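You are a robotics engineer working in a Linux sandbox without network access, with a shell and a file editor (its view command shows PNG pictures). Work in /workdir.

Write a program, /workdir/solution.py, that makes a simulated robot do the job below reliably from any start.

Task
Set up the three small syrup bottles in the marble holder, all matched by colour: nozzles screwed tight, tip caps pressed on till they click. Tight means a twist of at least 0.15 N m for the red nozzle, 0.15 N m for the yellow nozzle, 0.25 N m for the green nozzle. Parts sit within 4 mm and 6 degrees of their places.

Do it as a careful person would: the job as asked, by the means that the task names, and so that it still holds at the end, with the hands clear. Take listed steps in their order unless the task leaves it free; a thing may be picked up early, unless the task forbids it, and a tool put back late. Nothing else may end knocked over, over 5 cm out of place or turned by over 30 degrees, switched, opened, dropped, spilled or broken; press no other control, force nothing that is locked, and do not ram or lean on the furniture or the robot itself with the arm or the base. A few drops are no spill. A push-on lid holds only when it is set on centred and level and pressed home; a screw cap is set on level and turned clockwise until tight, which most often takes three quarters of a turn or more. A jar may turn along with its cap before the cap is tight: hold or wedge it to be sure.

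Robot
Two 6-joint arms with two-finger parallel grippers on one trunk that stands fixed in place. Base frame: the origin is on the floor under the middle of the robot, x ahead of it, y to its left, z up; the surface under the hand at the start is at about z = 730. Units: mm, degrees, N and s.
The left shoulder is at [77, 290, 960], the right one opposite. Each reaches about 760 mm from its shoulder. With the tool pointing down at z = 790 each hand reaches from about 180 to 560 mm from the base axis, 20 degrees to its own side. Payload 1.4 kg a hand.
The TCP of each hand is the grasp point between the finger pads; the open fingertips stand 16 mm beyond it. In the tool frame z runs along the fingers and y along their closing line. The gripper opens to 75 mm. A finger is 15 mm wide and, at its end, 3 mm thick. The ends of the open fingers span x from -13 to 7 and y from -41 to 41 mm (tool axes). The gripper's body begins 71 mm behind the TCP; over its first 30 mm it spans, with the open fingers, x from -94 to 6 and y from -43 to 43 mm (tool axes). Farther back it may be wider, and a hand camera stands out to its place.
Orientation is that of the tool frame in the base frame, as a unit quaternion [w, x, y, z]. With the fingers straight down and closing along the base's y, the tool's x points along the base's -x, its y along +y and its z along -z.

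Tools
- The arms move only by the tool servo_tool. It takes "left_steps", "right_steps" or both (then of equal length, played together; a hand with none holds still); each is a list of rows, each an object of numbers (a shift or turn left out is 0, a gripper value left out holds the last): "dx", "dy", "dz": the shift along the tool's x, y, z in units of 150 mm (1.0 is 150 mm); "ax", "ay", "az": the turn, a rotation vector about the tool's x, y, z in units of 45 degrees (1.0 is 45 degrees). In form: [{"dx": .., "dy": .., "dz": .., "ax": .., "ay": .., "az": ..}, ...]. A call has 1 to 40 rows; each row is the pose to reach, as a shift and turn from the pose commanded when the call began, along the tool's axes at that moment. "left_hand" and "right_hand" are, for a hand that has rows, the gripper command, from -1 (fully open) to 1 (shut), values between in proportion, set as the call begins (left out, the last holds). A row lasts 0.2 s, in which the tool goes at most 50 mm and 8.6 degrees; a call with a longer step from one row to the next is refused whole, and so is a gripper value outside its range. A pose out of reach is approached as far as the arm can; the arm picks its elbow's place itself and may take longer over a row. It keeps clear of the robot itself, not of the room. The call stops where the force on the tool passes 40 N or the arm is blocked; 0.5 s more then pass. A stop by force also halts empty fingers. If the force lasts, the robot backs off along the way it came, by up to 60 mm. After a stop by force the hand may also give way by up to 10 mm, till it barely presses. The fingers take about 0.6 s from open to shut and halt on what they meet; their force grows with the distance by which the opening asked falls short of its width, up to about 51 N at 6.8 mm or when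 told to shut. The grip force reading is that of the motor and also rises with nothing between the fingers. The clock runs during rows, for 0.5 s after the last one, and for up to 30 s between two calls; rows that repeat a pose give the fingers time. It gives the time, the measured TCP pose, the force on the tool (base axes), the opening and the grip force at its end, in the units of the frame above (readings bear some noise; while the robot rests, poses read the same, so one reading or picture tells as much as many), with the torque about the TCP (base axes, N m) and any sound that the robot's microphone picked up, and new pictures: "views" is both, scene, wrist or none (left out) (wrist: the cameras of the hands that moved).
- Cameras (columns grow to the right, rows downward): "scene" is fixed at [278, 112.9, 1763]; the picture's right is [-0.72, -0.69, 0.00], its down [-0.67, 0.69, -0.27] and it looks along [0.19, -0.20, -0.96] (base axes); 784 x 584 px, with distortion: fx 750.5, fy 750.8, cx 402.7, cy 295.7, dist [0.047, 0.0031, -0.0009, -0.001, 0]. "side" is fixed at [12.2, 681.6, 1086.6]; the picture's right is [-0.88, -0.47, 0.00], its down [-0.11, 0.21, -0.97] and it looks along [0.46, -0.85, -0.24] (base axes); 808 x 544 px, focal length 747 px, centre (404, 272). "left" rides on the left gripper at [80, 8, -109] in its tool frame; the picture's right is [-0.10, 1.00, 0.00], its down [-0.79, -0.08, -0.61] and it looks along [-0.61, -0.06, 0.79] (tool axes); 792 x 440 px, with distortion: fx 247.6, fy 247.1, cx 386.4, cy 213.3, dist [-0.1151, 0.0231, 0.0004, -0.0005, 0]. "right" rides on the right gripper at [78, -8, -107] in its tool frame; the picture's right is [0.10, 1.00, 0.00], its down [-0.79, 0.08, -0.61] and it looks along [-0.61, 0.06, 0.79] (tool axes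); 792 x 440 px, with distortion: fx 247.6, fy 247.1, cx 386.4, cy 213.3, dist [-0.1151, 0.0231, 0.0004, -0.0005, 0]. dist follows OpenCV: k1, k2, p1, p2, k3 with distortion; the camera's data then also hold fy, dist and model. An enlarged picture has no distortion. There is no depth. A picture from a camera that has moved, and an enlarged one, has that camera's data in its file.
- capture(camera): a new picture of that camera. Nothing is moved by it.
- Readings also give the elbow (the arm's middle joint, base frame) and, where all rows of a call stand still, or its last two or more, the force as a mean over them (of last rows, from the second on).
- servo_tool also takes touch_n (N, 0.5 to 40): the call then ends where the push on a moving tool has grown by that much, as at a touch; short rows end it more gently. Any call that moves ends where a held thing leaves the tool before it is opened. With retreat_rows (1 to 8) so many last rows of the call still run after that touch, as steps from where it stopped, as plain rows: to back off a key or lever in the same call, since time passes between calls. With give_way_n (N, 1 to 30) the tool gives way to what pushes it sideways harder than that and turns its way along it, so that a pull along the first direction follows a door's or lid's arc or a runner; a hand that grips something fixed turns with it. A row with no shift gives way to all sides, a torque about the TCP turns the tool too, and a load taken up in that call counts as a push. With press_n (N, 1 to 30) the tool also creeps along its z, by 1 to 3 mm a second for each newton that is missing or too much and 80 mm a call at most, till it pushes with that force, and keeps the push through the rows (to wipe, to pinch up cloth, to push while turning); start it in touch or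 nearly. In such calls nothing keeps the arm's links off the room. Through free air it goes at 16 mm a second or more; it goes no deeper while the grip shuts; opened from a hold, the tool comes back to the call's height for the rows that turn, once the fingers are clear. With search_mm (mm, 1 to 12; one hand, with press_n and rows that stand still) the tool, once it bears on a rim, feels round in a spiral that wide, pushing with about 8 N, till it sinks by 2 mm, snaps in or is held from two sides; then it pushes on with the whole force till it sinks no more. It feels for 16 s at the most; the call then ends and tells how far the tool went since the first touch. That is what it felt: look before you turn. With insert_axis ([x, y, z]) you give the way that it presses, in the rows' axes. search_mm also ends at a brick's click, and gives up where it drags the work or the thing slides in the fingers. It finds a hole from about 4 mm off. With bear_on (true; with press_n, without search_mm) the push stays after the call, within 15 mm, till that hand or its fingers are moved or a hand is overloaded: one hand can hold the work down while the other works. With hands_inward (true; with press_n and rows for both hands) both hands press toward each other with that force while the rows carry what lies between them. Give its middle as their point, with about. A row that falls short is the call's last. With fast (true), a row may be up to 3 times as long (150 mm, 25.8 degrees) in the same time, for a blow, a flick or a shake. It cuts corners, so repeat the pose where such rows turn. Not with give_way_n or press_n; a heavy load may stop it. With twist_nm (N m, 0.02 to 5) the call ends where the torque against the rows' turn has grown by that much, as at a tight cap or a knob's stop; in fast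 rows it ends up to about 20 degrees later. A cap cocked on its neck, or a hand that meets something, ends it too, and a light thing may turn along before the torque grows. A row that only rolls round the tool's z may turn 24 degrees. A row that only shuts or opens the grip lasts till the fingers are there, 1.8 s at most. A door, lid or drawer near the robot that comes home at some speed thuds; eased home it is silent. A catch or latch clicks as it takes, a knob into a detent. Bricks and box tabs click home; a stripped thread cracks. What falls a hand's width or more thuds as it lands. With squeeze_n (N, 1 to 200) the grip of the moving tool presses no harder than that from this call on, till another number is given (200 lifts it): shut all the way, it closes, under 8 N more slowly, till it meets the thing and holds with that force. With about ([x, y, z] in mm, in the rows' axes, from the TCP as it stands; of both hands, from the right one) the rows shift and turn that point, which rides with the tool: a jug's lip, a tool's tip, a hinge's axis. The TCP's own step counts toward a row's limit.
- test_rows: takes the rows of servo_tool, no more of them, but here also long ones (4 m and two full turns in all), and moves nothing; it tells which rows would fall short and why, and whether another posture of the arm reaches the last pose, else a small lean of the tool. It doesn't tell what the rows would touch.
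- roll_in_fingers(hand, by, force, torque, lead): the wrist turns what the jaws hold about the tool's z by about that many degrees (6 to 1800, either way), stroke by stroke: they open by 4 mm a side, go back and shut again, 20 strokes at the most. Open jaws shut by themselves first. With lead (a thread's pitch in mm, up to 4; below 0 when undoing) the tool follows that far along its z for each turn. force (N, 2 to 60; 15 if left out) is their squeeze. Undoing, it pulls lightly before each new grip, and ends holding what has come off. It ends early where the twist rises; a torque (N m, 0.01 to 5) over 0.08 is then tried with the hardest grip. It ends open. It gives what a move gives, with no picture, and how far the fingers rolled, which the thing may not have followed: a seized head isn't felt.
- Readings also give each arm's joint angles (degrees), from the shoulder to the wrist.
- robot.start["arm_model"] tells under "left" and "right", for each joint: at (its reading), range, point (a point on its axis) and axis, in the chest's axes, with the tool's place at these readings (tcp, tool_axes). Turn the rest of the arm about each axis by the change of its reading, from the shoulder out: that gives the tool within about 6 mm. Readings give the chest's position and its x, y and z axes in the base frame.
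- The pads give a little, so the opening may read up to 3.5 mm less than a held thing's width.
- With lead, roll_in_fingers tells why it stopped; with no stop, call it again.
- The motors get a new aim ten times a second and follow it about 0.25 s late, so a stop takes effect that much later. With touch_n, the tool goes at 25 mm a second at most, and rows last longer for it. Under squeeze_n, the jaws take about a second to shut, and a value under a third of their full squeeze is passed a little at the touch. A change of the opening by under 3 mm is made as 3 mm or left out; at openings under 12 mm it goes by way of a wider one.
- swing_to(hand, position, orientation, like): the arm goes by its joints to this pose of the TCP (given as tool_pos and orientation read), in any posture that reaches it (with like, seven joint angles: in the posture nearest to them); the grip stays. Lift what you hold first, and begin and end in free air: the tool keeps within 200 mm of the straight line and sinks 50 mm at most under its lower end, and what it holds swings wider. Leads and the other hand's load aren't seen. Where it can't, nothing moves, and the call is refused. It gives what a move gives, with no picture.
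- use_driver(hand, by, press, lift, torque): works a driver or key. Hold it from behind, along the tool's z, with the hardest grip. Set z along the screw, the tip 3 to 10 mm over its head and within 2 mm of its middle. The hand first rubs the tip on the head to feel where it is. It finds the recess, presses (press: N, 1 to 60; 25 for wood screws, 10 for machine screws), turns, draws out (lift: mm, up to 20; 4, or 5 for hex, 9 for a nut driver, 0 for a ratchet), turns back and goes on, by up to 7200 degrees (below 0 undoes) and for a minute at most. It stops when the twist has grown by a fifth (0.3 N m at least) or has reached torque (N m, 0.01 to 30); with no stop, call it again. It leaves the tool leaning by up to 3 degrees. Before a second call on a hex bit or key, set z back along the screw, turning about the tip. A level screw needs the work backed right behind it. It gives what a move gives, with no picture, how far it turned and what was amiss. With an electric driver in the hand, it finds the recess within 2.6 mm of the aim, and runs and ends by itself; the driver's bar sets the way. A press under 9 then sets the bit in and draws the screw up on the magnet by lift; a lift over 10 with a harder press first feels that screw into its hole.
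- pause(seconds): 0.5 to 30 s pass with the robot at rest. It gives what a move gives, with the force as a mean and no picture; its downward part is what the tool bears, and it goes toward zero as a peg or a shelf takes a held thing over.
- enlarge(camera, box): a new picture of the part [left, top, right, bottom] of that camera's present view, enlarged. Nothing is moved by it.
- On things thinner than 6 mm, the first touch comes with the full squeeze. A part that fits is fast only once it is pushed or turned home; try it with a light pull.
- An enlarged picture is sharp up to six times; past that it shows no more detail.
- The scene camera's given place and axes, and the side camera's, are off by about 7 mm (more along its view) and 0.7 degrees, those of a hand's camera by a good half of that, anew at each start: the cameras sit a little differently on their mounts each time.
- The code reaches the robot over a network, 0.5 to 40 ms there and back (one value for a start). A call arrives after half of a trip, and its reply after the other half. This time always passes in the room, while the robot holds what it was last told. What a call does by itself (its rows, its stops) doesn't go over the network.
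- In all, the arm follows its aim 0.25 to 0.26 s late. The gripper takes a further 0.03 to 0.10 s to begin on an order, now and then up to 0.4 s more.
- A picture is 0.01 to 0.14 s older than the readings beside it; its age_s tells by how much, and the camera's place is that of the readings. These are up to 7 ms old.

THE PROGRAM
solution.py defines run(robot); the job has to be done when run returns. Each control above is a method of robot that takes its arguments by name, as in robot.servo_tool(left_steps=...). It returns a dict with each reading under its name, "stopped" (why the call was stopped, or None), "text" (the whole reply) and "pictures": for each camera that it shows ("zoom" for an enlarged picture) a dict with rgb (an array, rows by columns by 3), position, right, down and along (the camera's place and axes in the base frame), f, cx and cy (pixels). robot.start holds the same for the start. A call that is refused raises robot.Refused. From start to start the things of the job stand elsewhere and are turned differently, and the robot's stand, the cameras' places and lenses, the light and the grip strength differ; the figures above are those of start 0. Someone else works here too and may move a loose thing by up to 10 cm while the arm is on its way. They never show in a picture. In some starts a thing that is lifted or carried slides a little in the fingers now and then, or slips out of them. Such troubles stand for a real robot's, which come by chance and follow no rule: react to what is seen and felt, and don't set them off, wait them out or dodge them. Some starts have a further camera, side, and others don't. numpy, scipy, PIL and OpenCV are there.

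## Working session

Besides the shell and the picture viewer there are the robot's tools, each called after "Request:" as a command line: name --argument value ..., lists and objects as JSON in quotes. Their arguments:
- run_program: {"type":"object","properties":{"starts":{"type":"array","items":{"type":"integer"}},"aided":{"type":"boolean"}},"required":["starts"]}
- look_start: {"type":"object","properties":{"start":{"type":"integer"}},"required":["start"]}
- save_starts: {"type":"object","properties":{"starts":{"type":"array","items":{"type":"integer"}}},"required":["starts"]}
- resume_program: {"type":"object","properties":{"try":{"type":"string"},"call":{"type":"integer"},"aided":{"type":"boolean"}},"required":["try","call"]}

Start 0 reads:
t: 0.0
left_tool_pos: [305.7, 131.8, 957.4]
left_orientation: [-0.002, 0.002, 1.0, -0.003]
left_wrist_force: [0.2, 0.3, -0.4]
left_ft_torque: [0.0, 0.03, 0.02]
left_finger_gap: 75.0
left_gripper_force: 0.1
left_joint angles: [30.0, 13.9, 0.0, 94.1, 72.0, 89.6, 29.8]
left_elbow: [132.0, 257.8, 1216.0]
right_tool_pos: [256.4, -471.8, 956.4]
right_orientation: [0.001, 0.002, 1.0, -0.008]
right_wrist_force: [-0.4, -0.9, -0.1]
right_ft_torque: [-0.01, 0.02, -0.02]
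right_finger_gap: 75.0
right_gripper_force: 0.1
right_joint angles: [-35.1, 4.8, 0.0, 104.9, 69.7, 90.6, -35.0]
right_elbow: [94.0, -324.1, 1222.9]
chest position: [0.1, -0.0, 960.1]
chest axes: [[1.0, -0.0004, 0.0], [0.0004, 1.0, 0.0], [0.0, 0.0, 1.0]]
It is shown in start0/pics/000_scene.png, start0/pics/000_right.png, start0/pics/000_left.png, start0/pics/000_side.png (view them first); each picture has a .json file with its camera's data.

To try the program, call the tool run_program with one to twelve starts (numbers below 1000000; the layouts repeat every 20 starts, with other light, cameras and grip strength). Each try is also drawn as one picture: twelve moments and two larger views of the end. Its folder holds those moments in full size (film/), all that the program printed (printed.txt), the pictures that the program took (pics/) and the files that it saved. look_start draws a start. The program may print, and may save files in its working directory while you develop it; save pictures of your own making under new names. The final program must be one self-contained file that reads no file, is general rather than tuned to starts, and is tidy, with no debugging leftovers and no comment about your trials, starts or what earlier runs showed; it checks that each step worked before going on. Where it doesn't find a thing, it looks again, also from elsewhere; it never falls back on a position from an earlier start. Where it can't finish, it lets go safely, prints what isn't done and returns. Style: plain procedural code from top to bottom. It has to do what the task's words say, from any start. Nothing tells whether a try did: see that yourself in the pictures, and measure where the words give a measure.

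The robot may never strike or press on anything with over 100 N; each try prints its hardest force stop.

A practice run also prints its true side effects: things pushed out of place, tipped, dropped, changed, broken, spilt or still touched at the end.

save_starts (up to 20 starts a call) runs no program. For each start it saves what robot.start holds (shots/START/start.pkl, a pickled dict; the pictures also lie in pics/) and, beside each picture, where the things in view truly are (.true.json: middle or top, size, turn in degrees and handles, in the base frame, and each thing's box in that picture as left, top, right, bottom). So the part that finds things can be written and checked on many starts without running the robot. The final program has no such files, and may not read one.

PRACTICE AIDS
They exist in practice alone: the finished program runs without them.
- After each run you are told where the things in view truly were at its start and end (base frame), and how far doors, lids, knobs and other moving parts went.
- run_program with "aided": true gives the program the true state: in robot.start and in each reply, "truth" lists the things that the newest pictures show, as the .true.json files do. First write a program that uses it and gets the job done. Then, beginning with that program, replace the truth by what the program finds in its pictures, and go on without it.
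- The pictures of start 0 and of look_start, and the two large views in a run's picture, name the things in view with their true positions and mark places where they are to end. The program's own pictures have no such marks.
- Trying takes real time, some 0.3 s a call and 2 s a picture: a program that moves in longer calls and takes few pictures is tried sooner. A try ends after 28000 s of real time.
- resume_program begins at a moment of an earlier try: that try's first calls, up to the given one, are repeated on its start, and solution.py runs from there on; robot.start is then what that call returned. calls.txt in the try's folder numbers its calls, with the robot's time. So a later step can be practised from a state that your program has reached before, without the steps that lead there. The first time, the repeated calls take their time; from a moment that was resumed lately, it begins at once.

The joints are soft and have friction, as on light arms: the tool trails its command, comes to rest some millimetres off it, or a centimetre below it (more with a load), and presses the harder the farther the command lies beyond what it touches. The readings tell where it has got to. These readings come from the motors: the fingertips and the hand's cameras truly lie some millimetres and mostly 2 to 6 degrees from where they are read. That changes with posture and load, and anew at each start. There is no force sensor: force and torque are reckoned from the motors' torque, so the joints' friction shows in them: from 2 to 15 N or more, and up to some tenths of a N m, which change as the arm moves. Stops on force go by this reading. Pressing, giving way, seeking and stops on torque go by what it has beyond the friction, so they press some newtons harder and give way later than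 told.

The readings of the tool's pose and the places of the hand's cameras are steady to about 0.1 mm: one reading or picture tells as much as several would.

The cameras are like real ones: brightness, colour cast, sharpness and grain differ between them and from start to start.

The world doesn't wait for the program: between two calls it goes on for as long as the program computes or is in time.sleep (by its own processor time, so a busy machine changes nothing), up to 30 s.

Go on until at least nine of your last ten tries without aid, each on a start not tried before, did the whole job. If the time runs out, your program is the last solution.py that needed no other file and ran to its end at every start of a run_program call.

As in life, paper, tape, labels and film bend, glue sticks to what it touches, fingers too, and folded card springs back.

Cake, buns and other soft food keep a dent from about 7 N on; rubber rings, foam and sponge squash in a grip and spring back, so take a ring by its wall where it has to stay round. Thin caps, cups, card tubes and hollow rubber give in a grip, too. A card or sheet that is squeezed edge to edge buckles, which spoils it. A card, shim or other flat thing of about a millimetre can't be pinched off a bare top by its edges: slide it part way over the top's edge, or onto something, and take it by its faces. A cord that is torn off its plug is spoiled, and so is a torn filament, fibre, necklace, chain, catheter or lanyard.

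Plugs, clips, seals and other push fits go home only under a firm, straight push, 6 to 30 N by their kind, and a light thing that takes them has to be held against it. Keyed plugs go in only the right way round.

```bash
cd /workdir; ls -laR . | head -50; nproc; free -g; python3 -V
```

```text
.:
total 16
drwxr-xr-x  4 agent agent 4096 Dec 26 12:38 .
drwxr-xr-x 22 root  root  4096 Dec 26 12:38 ..
drwxr-xr-x  2 agent agent 4096 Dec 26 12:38 pics
drwxr-xr-x  3 agent agent 4096 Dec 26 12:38 start0

./pics:
total 8
drwxr-xr-x 2 agent agent 4096 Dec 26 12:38 .
drwxr-xr-x 4 agent agent 4096 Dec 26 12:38 ..

./start0:
total 12
drwxr-xr-x 3 agent agent 4096 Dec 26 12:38 .
drwxr-xr-x 4 agent agent 4096 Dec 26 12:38 ..
drwxr-xr-x 2 agent agent 4096 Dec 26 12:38 pics

./start0/pics:
total 2196
drwxr-xr-x 2 agent agent   4096 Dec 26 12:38 .
drwxr-xr-x 3 agent agent   4096 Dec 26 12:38 ..
-rw-r--r-- 1 agent agent    275 Jan  1  1970 000_left.json
-rw-r--r-- 1 agent agent 516438 Jan  1  1970 000_left.png
-rw-r--r-- 1 agent agent    275 Jan  1  1970 000_right.json
-rw-r--r-- 1 agent agent 442477 Jan  1  1970 000_right.png
-rw-r--r-- 1 agent agent    272 Jan  1  1970 000_scene.json
-rw-r--r-- 1 agent agent 554515 Jan  1  1970 000_scene.png
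-rw-r--r-- 1 agent agent    196 Jan  1  1970 000_side.json
-rw-r--r-- 1 agent agent 696687 Jan  1  1970 000_side.png
2
               total        used        free      shared  buff/cache   available
Mem:               3           0           3           0           0           3
Swap:              0           0           0
Python 3.13.15
```

View /workdir/start0/pics/000_scene.png

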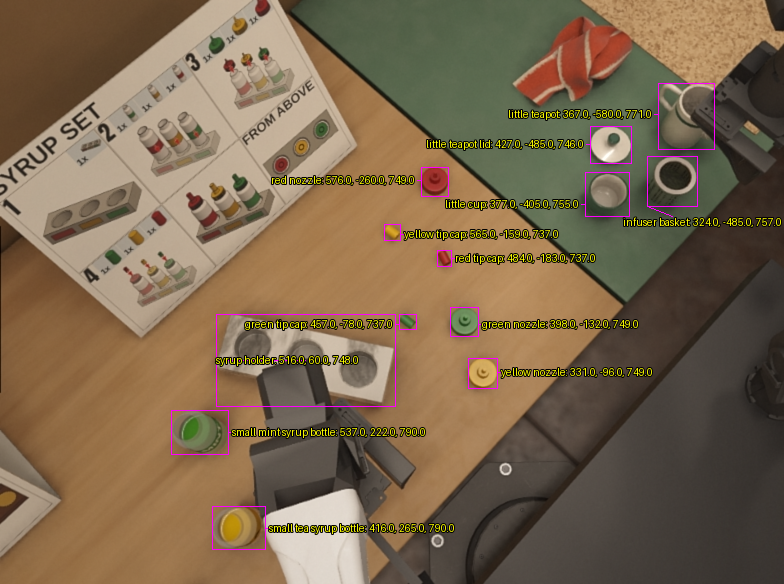

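View /workdir/start0/pics/000_side.png

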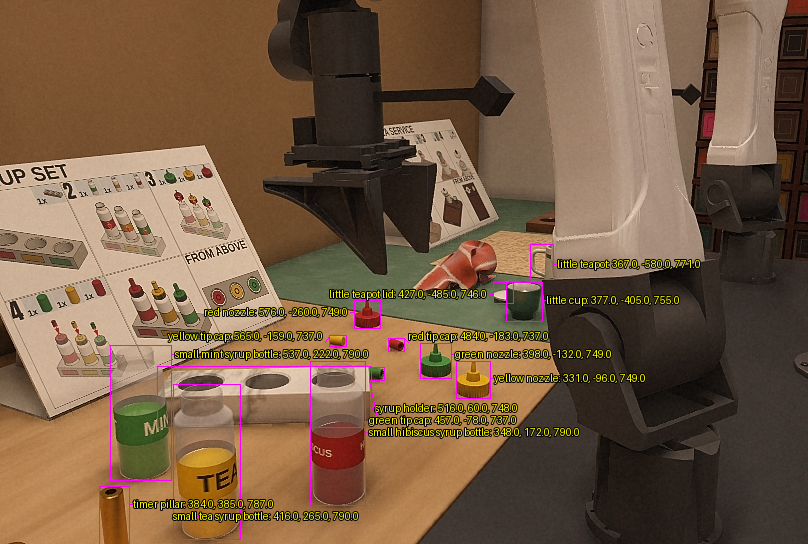

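View /workdir/start0/pics/000_left.png

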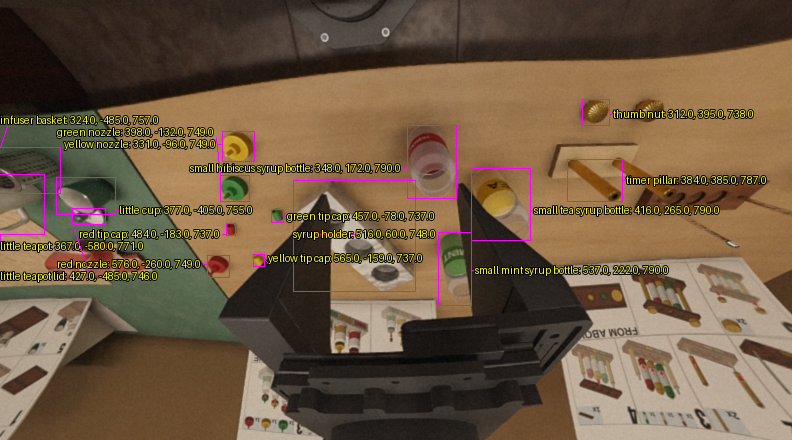

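View /workdir/start0/pics/000_right.png

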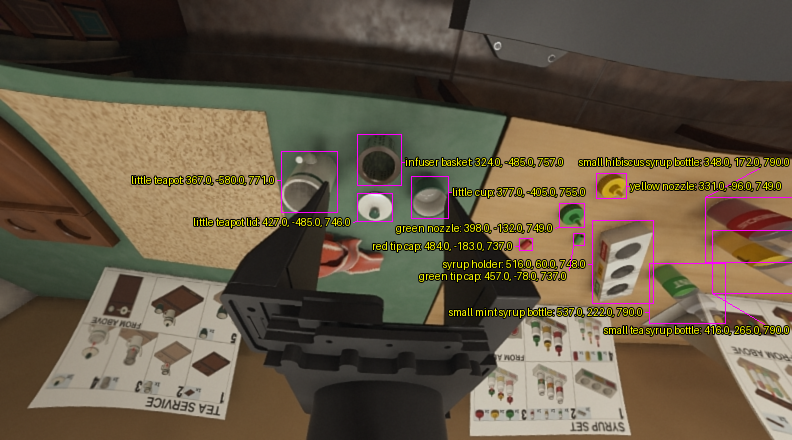

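Request:
save_starts --starts '[0,1,2,3,4,5,6,7,8,9,10,11,12,13,14,15,16,17,18,19]'

```text
shots/0: start.pkl, pics/000_scene.true.json, pics/000_right.true.json, pics/000_left.true.json, pics/000_side.true.json
shots/1: start.pkl, pics/000_scene.true.json, pics/000_right.true.json, pics/000_left.true.json, pics/000_side.true.json
shots/2: start.pkl, pics/000_scene.true.json, pics/000_right.true.json, pics/000_left.true.json, pics/000_side.true.json
shots/3: start.pkl, pics/000_scene.true.json, pics/000_right.true.json, pics/000_left.true.json, pics/000_side.true.json
shots/4: start.pkl, pics/000_scene.true.json, pics/000_right.true.json, pics/000_left.true.json, pics/000_side.true.json
shots/5: start.pkl, pics/000_scene.true.json, pics/000_right.true.json, pics/000_left.true.json, pics/000_side.true.json
shots/6: start.pkl, pics/000_scene.true.json, pics/000_right.true.json, pics/000_left.true.json, pics/000_side.true.json
shots/7: start.pkl, pics/000_scene.true.json, pics/000_right.true.json, pics/000_left.true.json, pics/000_side.true.json
shots/8: start.pkl, pics/000_scene.true.json, pics/000_right.true.json, pics/000_left.true.json, pics/000_side.true.json
shots/9: start.pkl, pics/000_scene.true.json, pics/000_right.true.json, pics/000_left.true.json, pics/000_side.true.json
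shots/10: start.pkl, pics/000_scene.true.json, pics/000_right.true.json, pics/000_left.true.json, pics/000_side.true.json
shots/11: start.pkl, pics/000_scene.true.json, pics/000_right.true.json, pics/000_left.true.json, pics/000_side.true.json
shots/12: start.pkl, pics/000_scene.true.json, pics/000_right.true.json, pics/000_left.true.json, pics/000_side.true.json
shots/13: start.pkl, pics/000_scene.true.json, pics/000_right.true.json, pics/000_left.true.json, pics/000_side.true.json
shots/14: start.pkl, pics/000_scene.true.json, pics/000_right.true.json, pics/000_left.true.json, pics/000_side.true.json
shots/15: start.pkl, pics/000_scene.true.json, pics/000_right.true.json, pics/000_left.true.json, pics/000_side.true.json
shots/16: start.pkl, pics/000_scene.true.json, pics/000_right.true.json, pics/000_left.true.json, pics/000_side.true.json
shots/17: start.pkl, pics/000_scene.true.json, pics/000_right.true.json, pics/000_left.true.json, pics/000_side.true.json
shots/18: start.pkl, pics/000_scene.true.json, pics/000_right.true.json, pics/000_left.true.json, pics/000_side.true.json
shots/19: start.pkl, pics/000_scene.true.json, pics/000_right.true.json, pics/000_left.true.json, pics/000_side.true.json
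```

```bash
cd /workdir; cat start0/pics/*.json; echo; ls -R shots | head -40; pip list 2>/dev/null
```

```text
{"position": [226.6, 140.5, 1067.1], "right": [0.1018, 0.9948, -0.006], "down": [0.7885, -0.077, 0.6102], "along": [0.6066, -0.0668, -0.7921], "f": 247.6, "cx": 386.4, "cy": 213.3, "fy": 247.1, "dist": [-0.1151, 0.0231, 0.0004, -0.0005, 0], "model": "radial", "age_s": 0.043}{"position": [177.2, -476.6, 1064.1], "right": [-0.0944, 0.9954, -0.0157], "down": [0.786, 0.0842, 0.6125], "along": [0.611, 0.0455, -0.7904], "f": 247.6, "cx": 386.4, "cy": 213.3, "fy": 247.1, "dist": [-0.1151, 0.0231, 0.0004, -0.0005, 0], "model": "radial", "age_s": 0.034}{"position": [278.0, 112.9, 1763.0], "right": [-0.7193, -0.6947, 0.0], "down": [-0.668, 0.6916, -0.2749], "along": [0.191, -0.1977, -0.9615], "f": 750.5, "cx": 402.7, "cy": 295.7, "fy": 750.8, "dist": [0.047, 0.0031, -0.0009, -0.001, 0], "model": "radial", "age_s": 0.048}{"position": [12.2, 681.6, 1086.6], "right": [-0.8802, -0.4746, 0.0], "down": [-0.1143, 0.2119, -0.9706], "along": [0.4606, -0.8543, -0.2408], "f": 747.3, "cx": 404.0, "cy": 272.0, "age_s": 0.027}
shots:
0
1
10
11
12
13
14
15
16
17
18
19
2
3
4
5
6
7
8
9

shots/0:
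pics
start.pkl

shots/0/pics:
000_left.json
000_left.png
000_left.true.json
000_right.json
000_right.png
000_right.true.json
000_scene.json
000_scene.png
000_scene.true.json
000_side.json
000_side.png
000_side.true.json
```

```bash
cd /workdir; cat shots/0/pics/000_scene.true.json; echo; cat shots/0/pics/000_left.true.json; echo; python3 -c "
import pickle
s=pickle.load(open('shots/0/start.pkl','rb'))
for k,v in s.items():
    if k=='pictures':
        for c,p in v.items(): print(c,{a:(b if a!='rgb' else b.shape) for a,b in p.items()})
    else: print(k,':',v)
"; python3 -c "
import cv2, numpy, scipy, PIL; print(cv2.__version__, numpy.__version__, scipy.__version__, PIL.__version__)"; python3 -c "import matplotlib; print(matplotlib.__version__)"
```

```text
{"time_s": 0.0, "things": [{"name": "syrup holder", "centre": [516.0, 60.0, 748.0], "size": [230.0, 76.0, 36.0], "yaw": 32.0, "tilt": 0, "foot_top_z": [730.0, 766.0], "box": [216, 314, 395, 406]}, {"name": "small hibiscus syrup bottle", "centre": [348.0, 172.0, 790.0], "size": [47.0, 47.0, 120.0], "yaw": -35.0, "tilt": 0, "foot_top_z": [730.0, 850.0]}, {"name": "small tea syrup bottle", "centre": [416.0, 265.0, 790.0], "size": [47.0, 47.0, 120.0], "yaw": -103.0, "tilt": 0, "foot_top_z": [730.0, 850.0], "box": [212, 506, 265, 549]}, {"name": "small mint syrup bottle", "centre": [537.0, 222.0, 790.0], "size": [47.0, 47.0, 120.0], "yaw": -72.0, "tilt": 0, "foot_top_z": [730.0, 850.0], "box": [171, 410, 228, 454]}, {"name": "red nozzle", "centre": [576.0, -260.0, 749.0], "size": [39.0, 39.0, 39.0], "yaw": -46.0, "tilt": 0, "foot_top_z": [730.0, 769.0], "box": [421, 167, 448, 196]}, {"name": "red tip cap", "centre": [484.0, -183.0, 737.0], "size": [14.0, 14.0, 20.0], "yaw": -21.0, "tilt": 90, "foot_top_z": [730.0, 744.0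], "box": [437, 250, 451, 266]}, {"name": "yellow nozzle", "centre": [331.0, -96.0, 749.0], "size": [39.0, 39.0, 39.0], "yaw": -42.0, "tilt": 0, "foot_top_z": [730.0, 769.0], "box": [468, 358, 497, 388]}, {"name": "yellow tip cap", "centre": [565.0, -159.0, 737.0], "size": [14.0, 14.0, 20.0], "yaw": -176.0, "tilt": 90, "foot_top_z": [730.0, 744.0], "box": [384, 224, 400, 240]}, {"name": "green nozzle", "centre": [398.0, -132.0, 749.0], "size": [39.0, 39.0, 39.0], "yaw": 95.0, "tilt": 0, "foot_top_z": [730.0, 769.0], "box": [450, 307, 478, 336]}, {"name": "green tip cap", "centre": [457.0, -78.0, 737.0], "size": [14.0, 14.0, 20.0], "yaw": 5.0, "tilt": 90, "foot_top_z": [730.0, 744.0], "box": [399, 314, 416, 329]}, {"name": "infuser basket", "centre": [324.0, -485.0, 757.0], "size": [58.0, 58.0, 54.0], "yaw": -90.0, "tilt": 0, "foot_top_z": [730.0, 784.0], "box": [647, 156, 697, 206]}, {"name": "little teapot", "centre": [367.0, -580.0, 771.0], "size": [121.0, 60.0, 82.0], "yaw": 0.0, "tilt": 0, "foot_top_z": [730.0, 812.0], "box": [658, 83, 714, 149]}, {"name": "little cup", "centre": [377.0, -405.0, 755.0], "size": [56.0, 56.0, 50.0], "yaw": -90.0, "tilt": 0, "foot_top_z": [730.0, 780.0], "box": [585, 172, 629, 216]}, {"name": "little teapot lid", "centre": [427.0, -485.0, 746.0], "size": [58.0, 58.0, 32.0], "yaw": -90.0, "tilt": 0, "foot_top_z": [730.0, 762.0], "box": [590, 126, 631, 163]}, {"name": "timer pillar", "centre": [384.0, 385.0, 787.0], "size": [15.0, 14.0, 90.0], "yaw": -90.0, "tilt": 0, "foot_top_z": [742.0, 832.0]}, {"name": "thumb nut", "centre": [312.0, 395.0, 738.0], "size": [27.0, 27.0, 16.0], "yaw": -90.0, "tilt": 0, "foot_top_z": [730.0, 746.0]}]}
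{"time_s": 0.0, "things": [{"name": "syrup holder", "centre": [516.0, 60.0, 748.0], "size": [230.0, 76.0, 36.0], "yaw": 32.0, "tilt": 0, "foot_top_z": [730.0, 766.0], "box": [293, 180, 415, 291]}, {"name": "small hibiscus syrup bottle", "centre": [348.0, 172.0, 790.0], "size": [47.0, 47.0, 120.0], "yaw": -35.0, "tilt": 0, "foot_top_z": [730.0, 850.0], "box": [407, 125, 456, 198]}, {"name": "small tea syrup bottle", "centre": [416.0, 265.0, 790.0], "size": [47.0, 47.0, 120.0], "yaw": -103.0, "tilt": 0, "foot_top_z": [730.0, 850.0], "box": [471, 168, 530, 240]}, {"name": "small mint syrup bottle", "centre": [537.0, 222.0, 790.0], "size": [47.0, 47.0, 120.0], "yaw": -72.0, "tilt": 0, "foot_top_z": [730.0, 850.0], "box": [438, 232, 471, 305]}, {"name": "red nozzle", "centre": [576.0, -260.0, 749.0], "size": [39.0, 39.0, 39.0], "yaw": -46.0, "tilt": 0, "foot_top_z": [730.0, 769.0], "box": [207, 255, 229, 277]}, {"name": "red tip cap", "centre": [484.0, -183.0, 737.0], "size": [14.0, 14.0, 20.0], "yaw": -21.0, "tilt": 90, "foot_top_z": [730.0, 744.0], "box": [226, 223, 235, 235]}, {"name": "yellow nozzle", "centre": [331.0, -96.0, 749.0], "size": [39.0, 39.0, 39.0], "yaw": -42.0, "tilt": 0, "foot_top_z": [730.0, 769.0], "box": [222, 131, 254, 161]}, {"name": "yellow tip cap", "centre": [565.0, -159.0, 737.0], "size": [14.0, 14.0, 20.0], "yaw": -176.0, "tilt": 90, "foot_top_z": [730.0, 744.0], "box": [253, 254, 264, 266]}, {"name": "green nozzle", "centre": [398.0, -132.0, 749.0], "size": [39.0, 39.0, 39.0], "yaw": 95.0, "tilt": 0, "foot_top_z": [730.0, 769.0], "box": [220, 175, 249, 201]}, {"name": "green tip cap", "centre": [457.0, -78.0, 737.0], "size": [14.0, 14.0, 20.0], "yaw": 5.0, "tilt": 90, "foot_top_z": [730.0, 744.0], "box": [271, 209, 283, 222]}, {"name": "infuser basket",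 "centre": [324.0, -485.0, 757.0], "size": [58.0, 58.0, 54.0], "yaw": -90.0, "tilt": 0, "foot_top_z": [730.0, 784.0], "box": [-45, 147, 60, 193]}, {"name": "little teapot", "centre": [367.0, -580.0, 771.0], "size": [121.0, 60.0, 82.0], "yaw": 0.0, "tilt": 0, "foot_top_z": [730.0, 812.0], "box": [-44, 174, 44, 234]}, {"name": "little cup", "centre": [377.0, -405.0, 755.0], "size": [56.0, 56.0, 50.0], "yaw": -90.0, "tilt": 0, "foot_top_z": [730.0, 780.0], "box": [56, 177, 115, 214]}, {"name": "little teapot lid", "centre": [427.0, -485.0, 746.0], "size": [58.0, 58.0, 32.0], "yaw": -90.0, "tilt": 0, "foot_top_z": [730.0, 762.0], "box": [72, 208, 105, 224]}, {"name": "timer pillar", "centre": [384.0, 385.0, 787.0], "size": [15.0, 14.0, 90.0], "yaw": -90.0, "tilt": 0, "foot_top_z": [742.0, 832.0], "box": [567, 159, 622, 201]}, {"name": "thumb nut", "centre": [312.0, 395.0, 738.0], "size": [27.0, 27.0, 16.0], "yaw": -90.0, "tilt": 0, "foot_top_z": [730.0, 746.0], "box": [582, 99, 609, 125]}]}
stopped : None
text : t: 0.0
left_tool_pos: [305.7, 131.8, 957.4]
left_orientation: [-0.002, 0.002, 1.0, -0.003]
left_wrist_force: [0.2, 0.3, -0.4]
left_ft_torque: [0.0, 0.03, 0.02]
left_finger_gap: 75.0
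left_gripper_force: 0.1
left_joint angles: [30.0, 13.9, 0.0, 94.1, 72.0, 89.6, 29.8]
left_elbow: [132.0, 257.8, 1216.0]
right_tool_pos: [256.4, -471.8, 956.4]
right_orientation: [0.001, 0.002, 1.0, -0.008]
right_wrist_force: [-0.4, -0.9, -0.1]
right_ft_torque: [-0.01, 0.02, -0.02]
right_finger_gap: 75.0
right_gripper_force: 0.1
right_joint angles: [-35.1, 4.8, 0.0, 104.9, 69.7, 90.6, -35.0]
right_elbow: [94.0, -324.1, 1222.9]
chest position: [0.1, -0.0, 960.1]
chest axes: [[1.0, -0.0004, 0.0], [0.0004, 1.0, 0.0], [0.0, 0.0, 1.0]]
t : 0.0
left_tool_pos : [305.7, 131.8, 957.4]
left_orientation : [-0.002, 0.002, 1.0, -0.003]
left_wrist_force : [0.2, 0.3, -0.4]
left_ft_torque : [0.0, 0.03, 0.02]
left_finger_gap : 75.0
left_gripper_force : 0.1
left_joint angles : [30.0, 13.9, 0.0, 94.1, 72.0, 89.6, 29.8]
left_elbow : [132.0, 257.8, 1216.0]
right_tool_pos : [256.4, -471.8, 956.4]
right_orientation : [0.001, 0.002, 1.0, -0.008]
right_wrist_force : [-0.4, -0.9, -0.1]
right_ft_torque : [-0.01, 0.02, -0.02]
right_finger_gap : 75.0
right_gripper_force : 0.1
right_joint angles : [-35.1, 4.8, 0.0, 104.9, 69.7, 90.6, -35.0]
right_elbow : [94.0, -324.1, 1222.9]
chest position : [0.1, -0.0, 960.1]
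chest axes : [[1.0, -0.0004, 0.0], [0.0004, 1.0, 0.0], [0.0, 0.0, 1.0]]
scene {'position': array([ 278. ,  112.9, 1763. ]), 'right': array([-0.7193, -0.6947,  0.    ]), 'down': array([-0.668 ,  0.6916, -0.2749]), 'along': array([ 0.191 , -0.1977, -0.9615]), 'f': 750.5, 'cx': 402.7, 'cy': 295.7, 'fy': 750.8, 'dist': array([ 0.047 ,  0.0031, -0.0009, -0.001 ,  0.    ]), 'model': 'radial', 'age_s': 0.048, 'rgb': (584, 784, 3)}
right {'position': array([ 177.2, -476.6, 1064.1]), 'right': array([-0.0944,  0.9954, -0.0157]), 'down': array([0.786 , 0.0842, 0.6125]), 'along': array([ 0.611 ,  0.0455, -0.7904]), 'f': 247.6, 'cx': 386.4, 'cy': 213.3, 'fy': 247.1, 'dist': array([-0.1151,  0.0231,  0.0004, -0.0005,  0.    ]), 'model': 'radial', 'age_s': 0.034, 'rgb': (440, 792, 3)}
left {'position': array([ 226.6,  140.5, 1067.1]), 'right': array([ 0.1018,  0.9948, -0.006 ]), 'down': array([ 0.7885, -0.077 ,  0.6102]), 'along': array([ 0.6066, -0.0668, -0.7921]), 'f': 247.6, 'cx': 386.4, 'cy': 213.3, 'fy': 247.1, 'dist': array([-0.1151,  0.0231,  0.0004, -0.0005,  0.    ]), 'model': 'radial', 'age_s': 0.043, 'rgb': (440, 792, 3)}
side {'position': array([  12.2,  681.6, 1086.6]), 'right': array([-0.8802, -0.4746,  0.    ]), 'down': array([-0.1143,  0.2119, -0.9706]), 'along': array([ 0.4606, -0.8543, -0.2408]), 'f': 747.3, 'cx': 404.0, 'cy': 272.0, 'age_s': 0.027, 'rgb': (544, 808, 3)}
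arm_model : {'left': {'at': [29.99, 13.9, 0.0, 94.11, 71.97, 89.65, 29.77], 'range': [[-148.0, 173.0], [-88.0, 118.0], [0.0, 0.0], [2.0, 175.0], [-88.0, 88.0], [2.0, 178.0], [-118.0, 118.0]], 'point': [[60.0, 300.0, -40.9], [77.3, 290.0, 0.0], [77.3, 290.0, 0.0], [132.2, 258.3, 256.3], [350.1, 132.5, 237.6], [384.3, 112.8, 163.6], [350.0, 132.3, 128.3]], 'axis': [[0.0, 0.0, -1.0], [0.4999, 0.8661, 0.0], [0.0, 0.0, 0.0], [0.4999, 0.8661, 0.0], [0.4999, 0.8661, 0.0], [0.8661, -0.4999, 0.0003], [0.0028, 0.0055, 1.0]], 'slides': [False, False, False, False, False, False, False], 'tcp': [305.7, 131.8, -2.6], 'tool_axes': [[-1.0, 0.0039, 0.0028], [0.0039, 1.0, -0.0055], [-0.0028, -0.0055, -1.0]]}, 'right': {'at': [-35.15, 4.82, 0.0, 104.89, 69.7, 90.65, -34.98], 'range': [[-148.0, 173.0], [-88.0, 118.0], [0.0, 0.0], [2.0, 175.0], [-88.0, 88.0], [2.0, 178.0], [-118.0, 118.0]], 'point': [[60.0, -300.0, -40.9], [76.4, -311.5, 0.0], [76.4, -311.5, 0.0], [94.5, -324.3, 263.1], [299.7, -468.7, 236.9], [332.6, -491.9, 163.3], [300.3, -469.7, 127.6]], 'axis': [[0.0, 0.0, 1.0], [0.5757, 0.8177, 0.0], [0.0, 0.0, 0.0], [0.5757, 0.8177, 0.0], [0.5757, 0.8177, 0.0], [-0.8176, 0.5756, -0.0103], [0.0019, -0.0152, -0.9999]], 'slides': [False, False, False, False, False, False, False], 'tcp': [256.6, -471.5, -3.5], 'tool_axes': [[-1.0, 0.003, -0.002], [0.003, 0.9999, -0.0152], [0.0019, -0.0152, -0.9999]]}}
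4.12.0 2.3.5 1.16.1 12.3.0Traceback (most recent call last):
  File "<string>", line 1, in <module>
    import matplotlib; print(matplotlib.__version__)
    ^^^^^^^^^^^^^^^^^
ModuleNotFoundError: No module named 'matplotlib'
```

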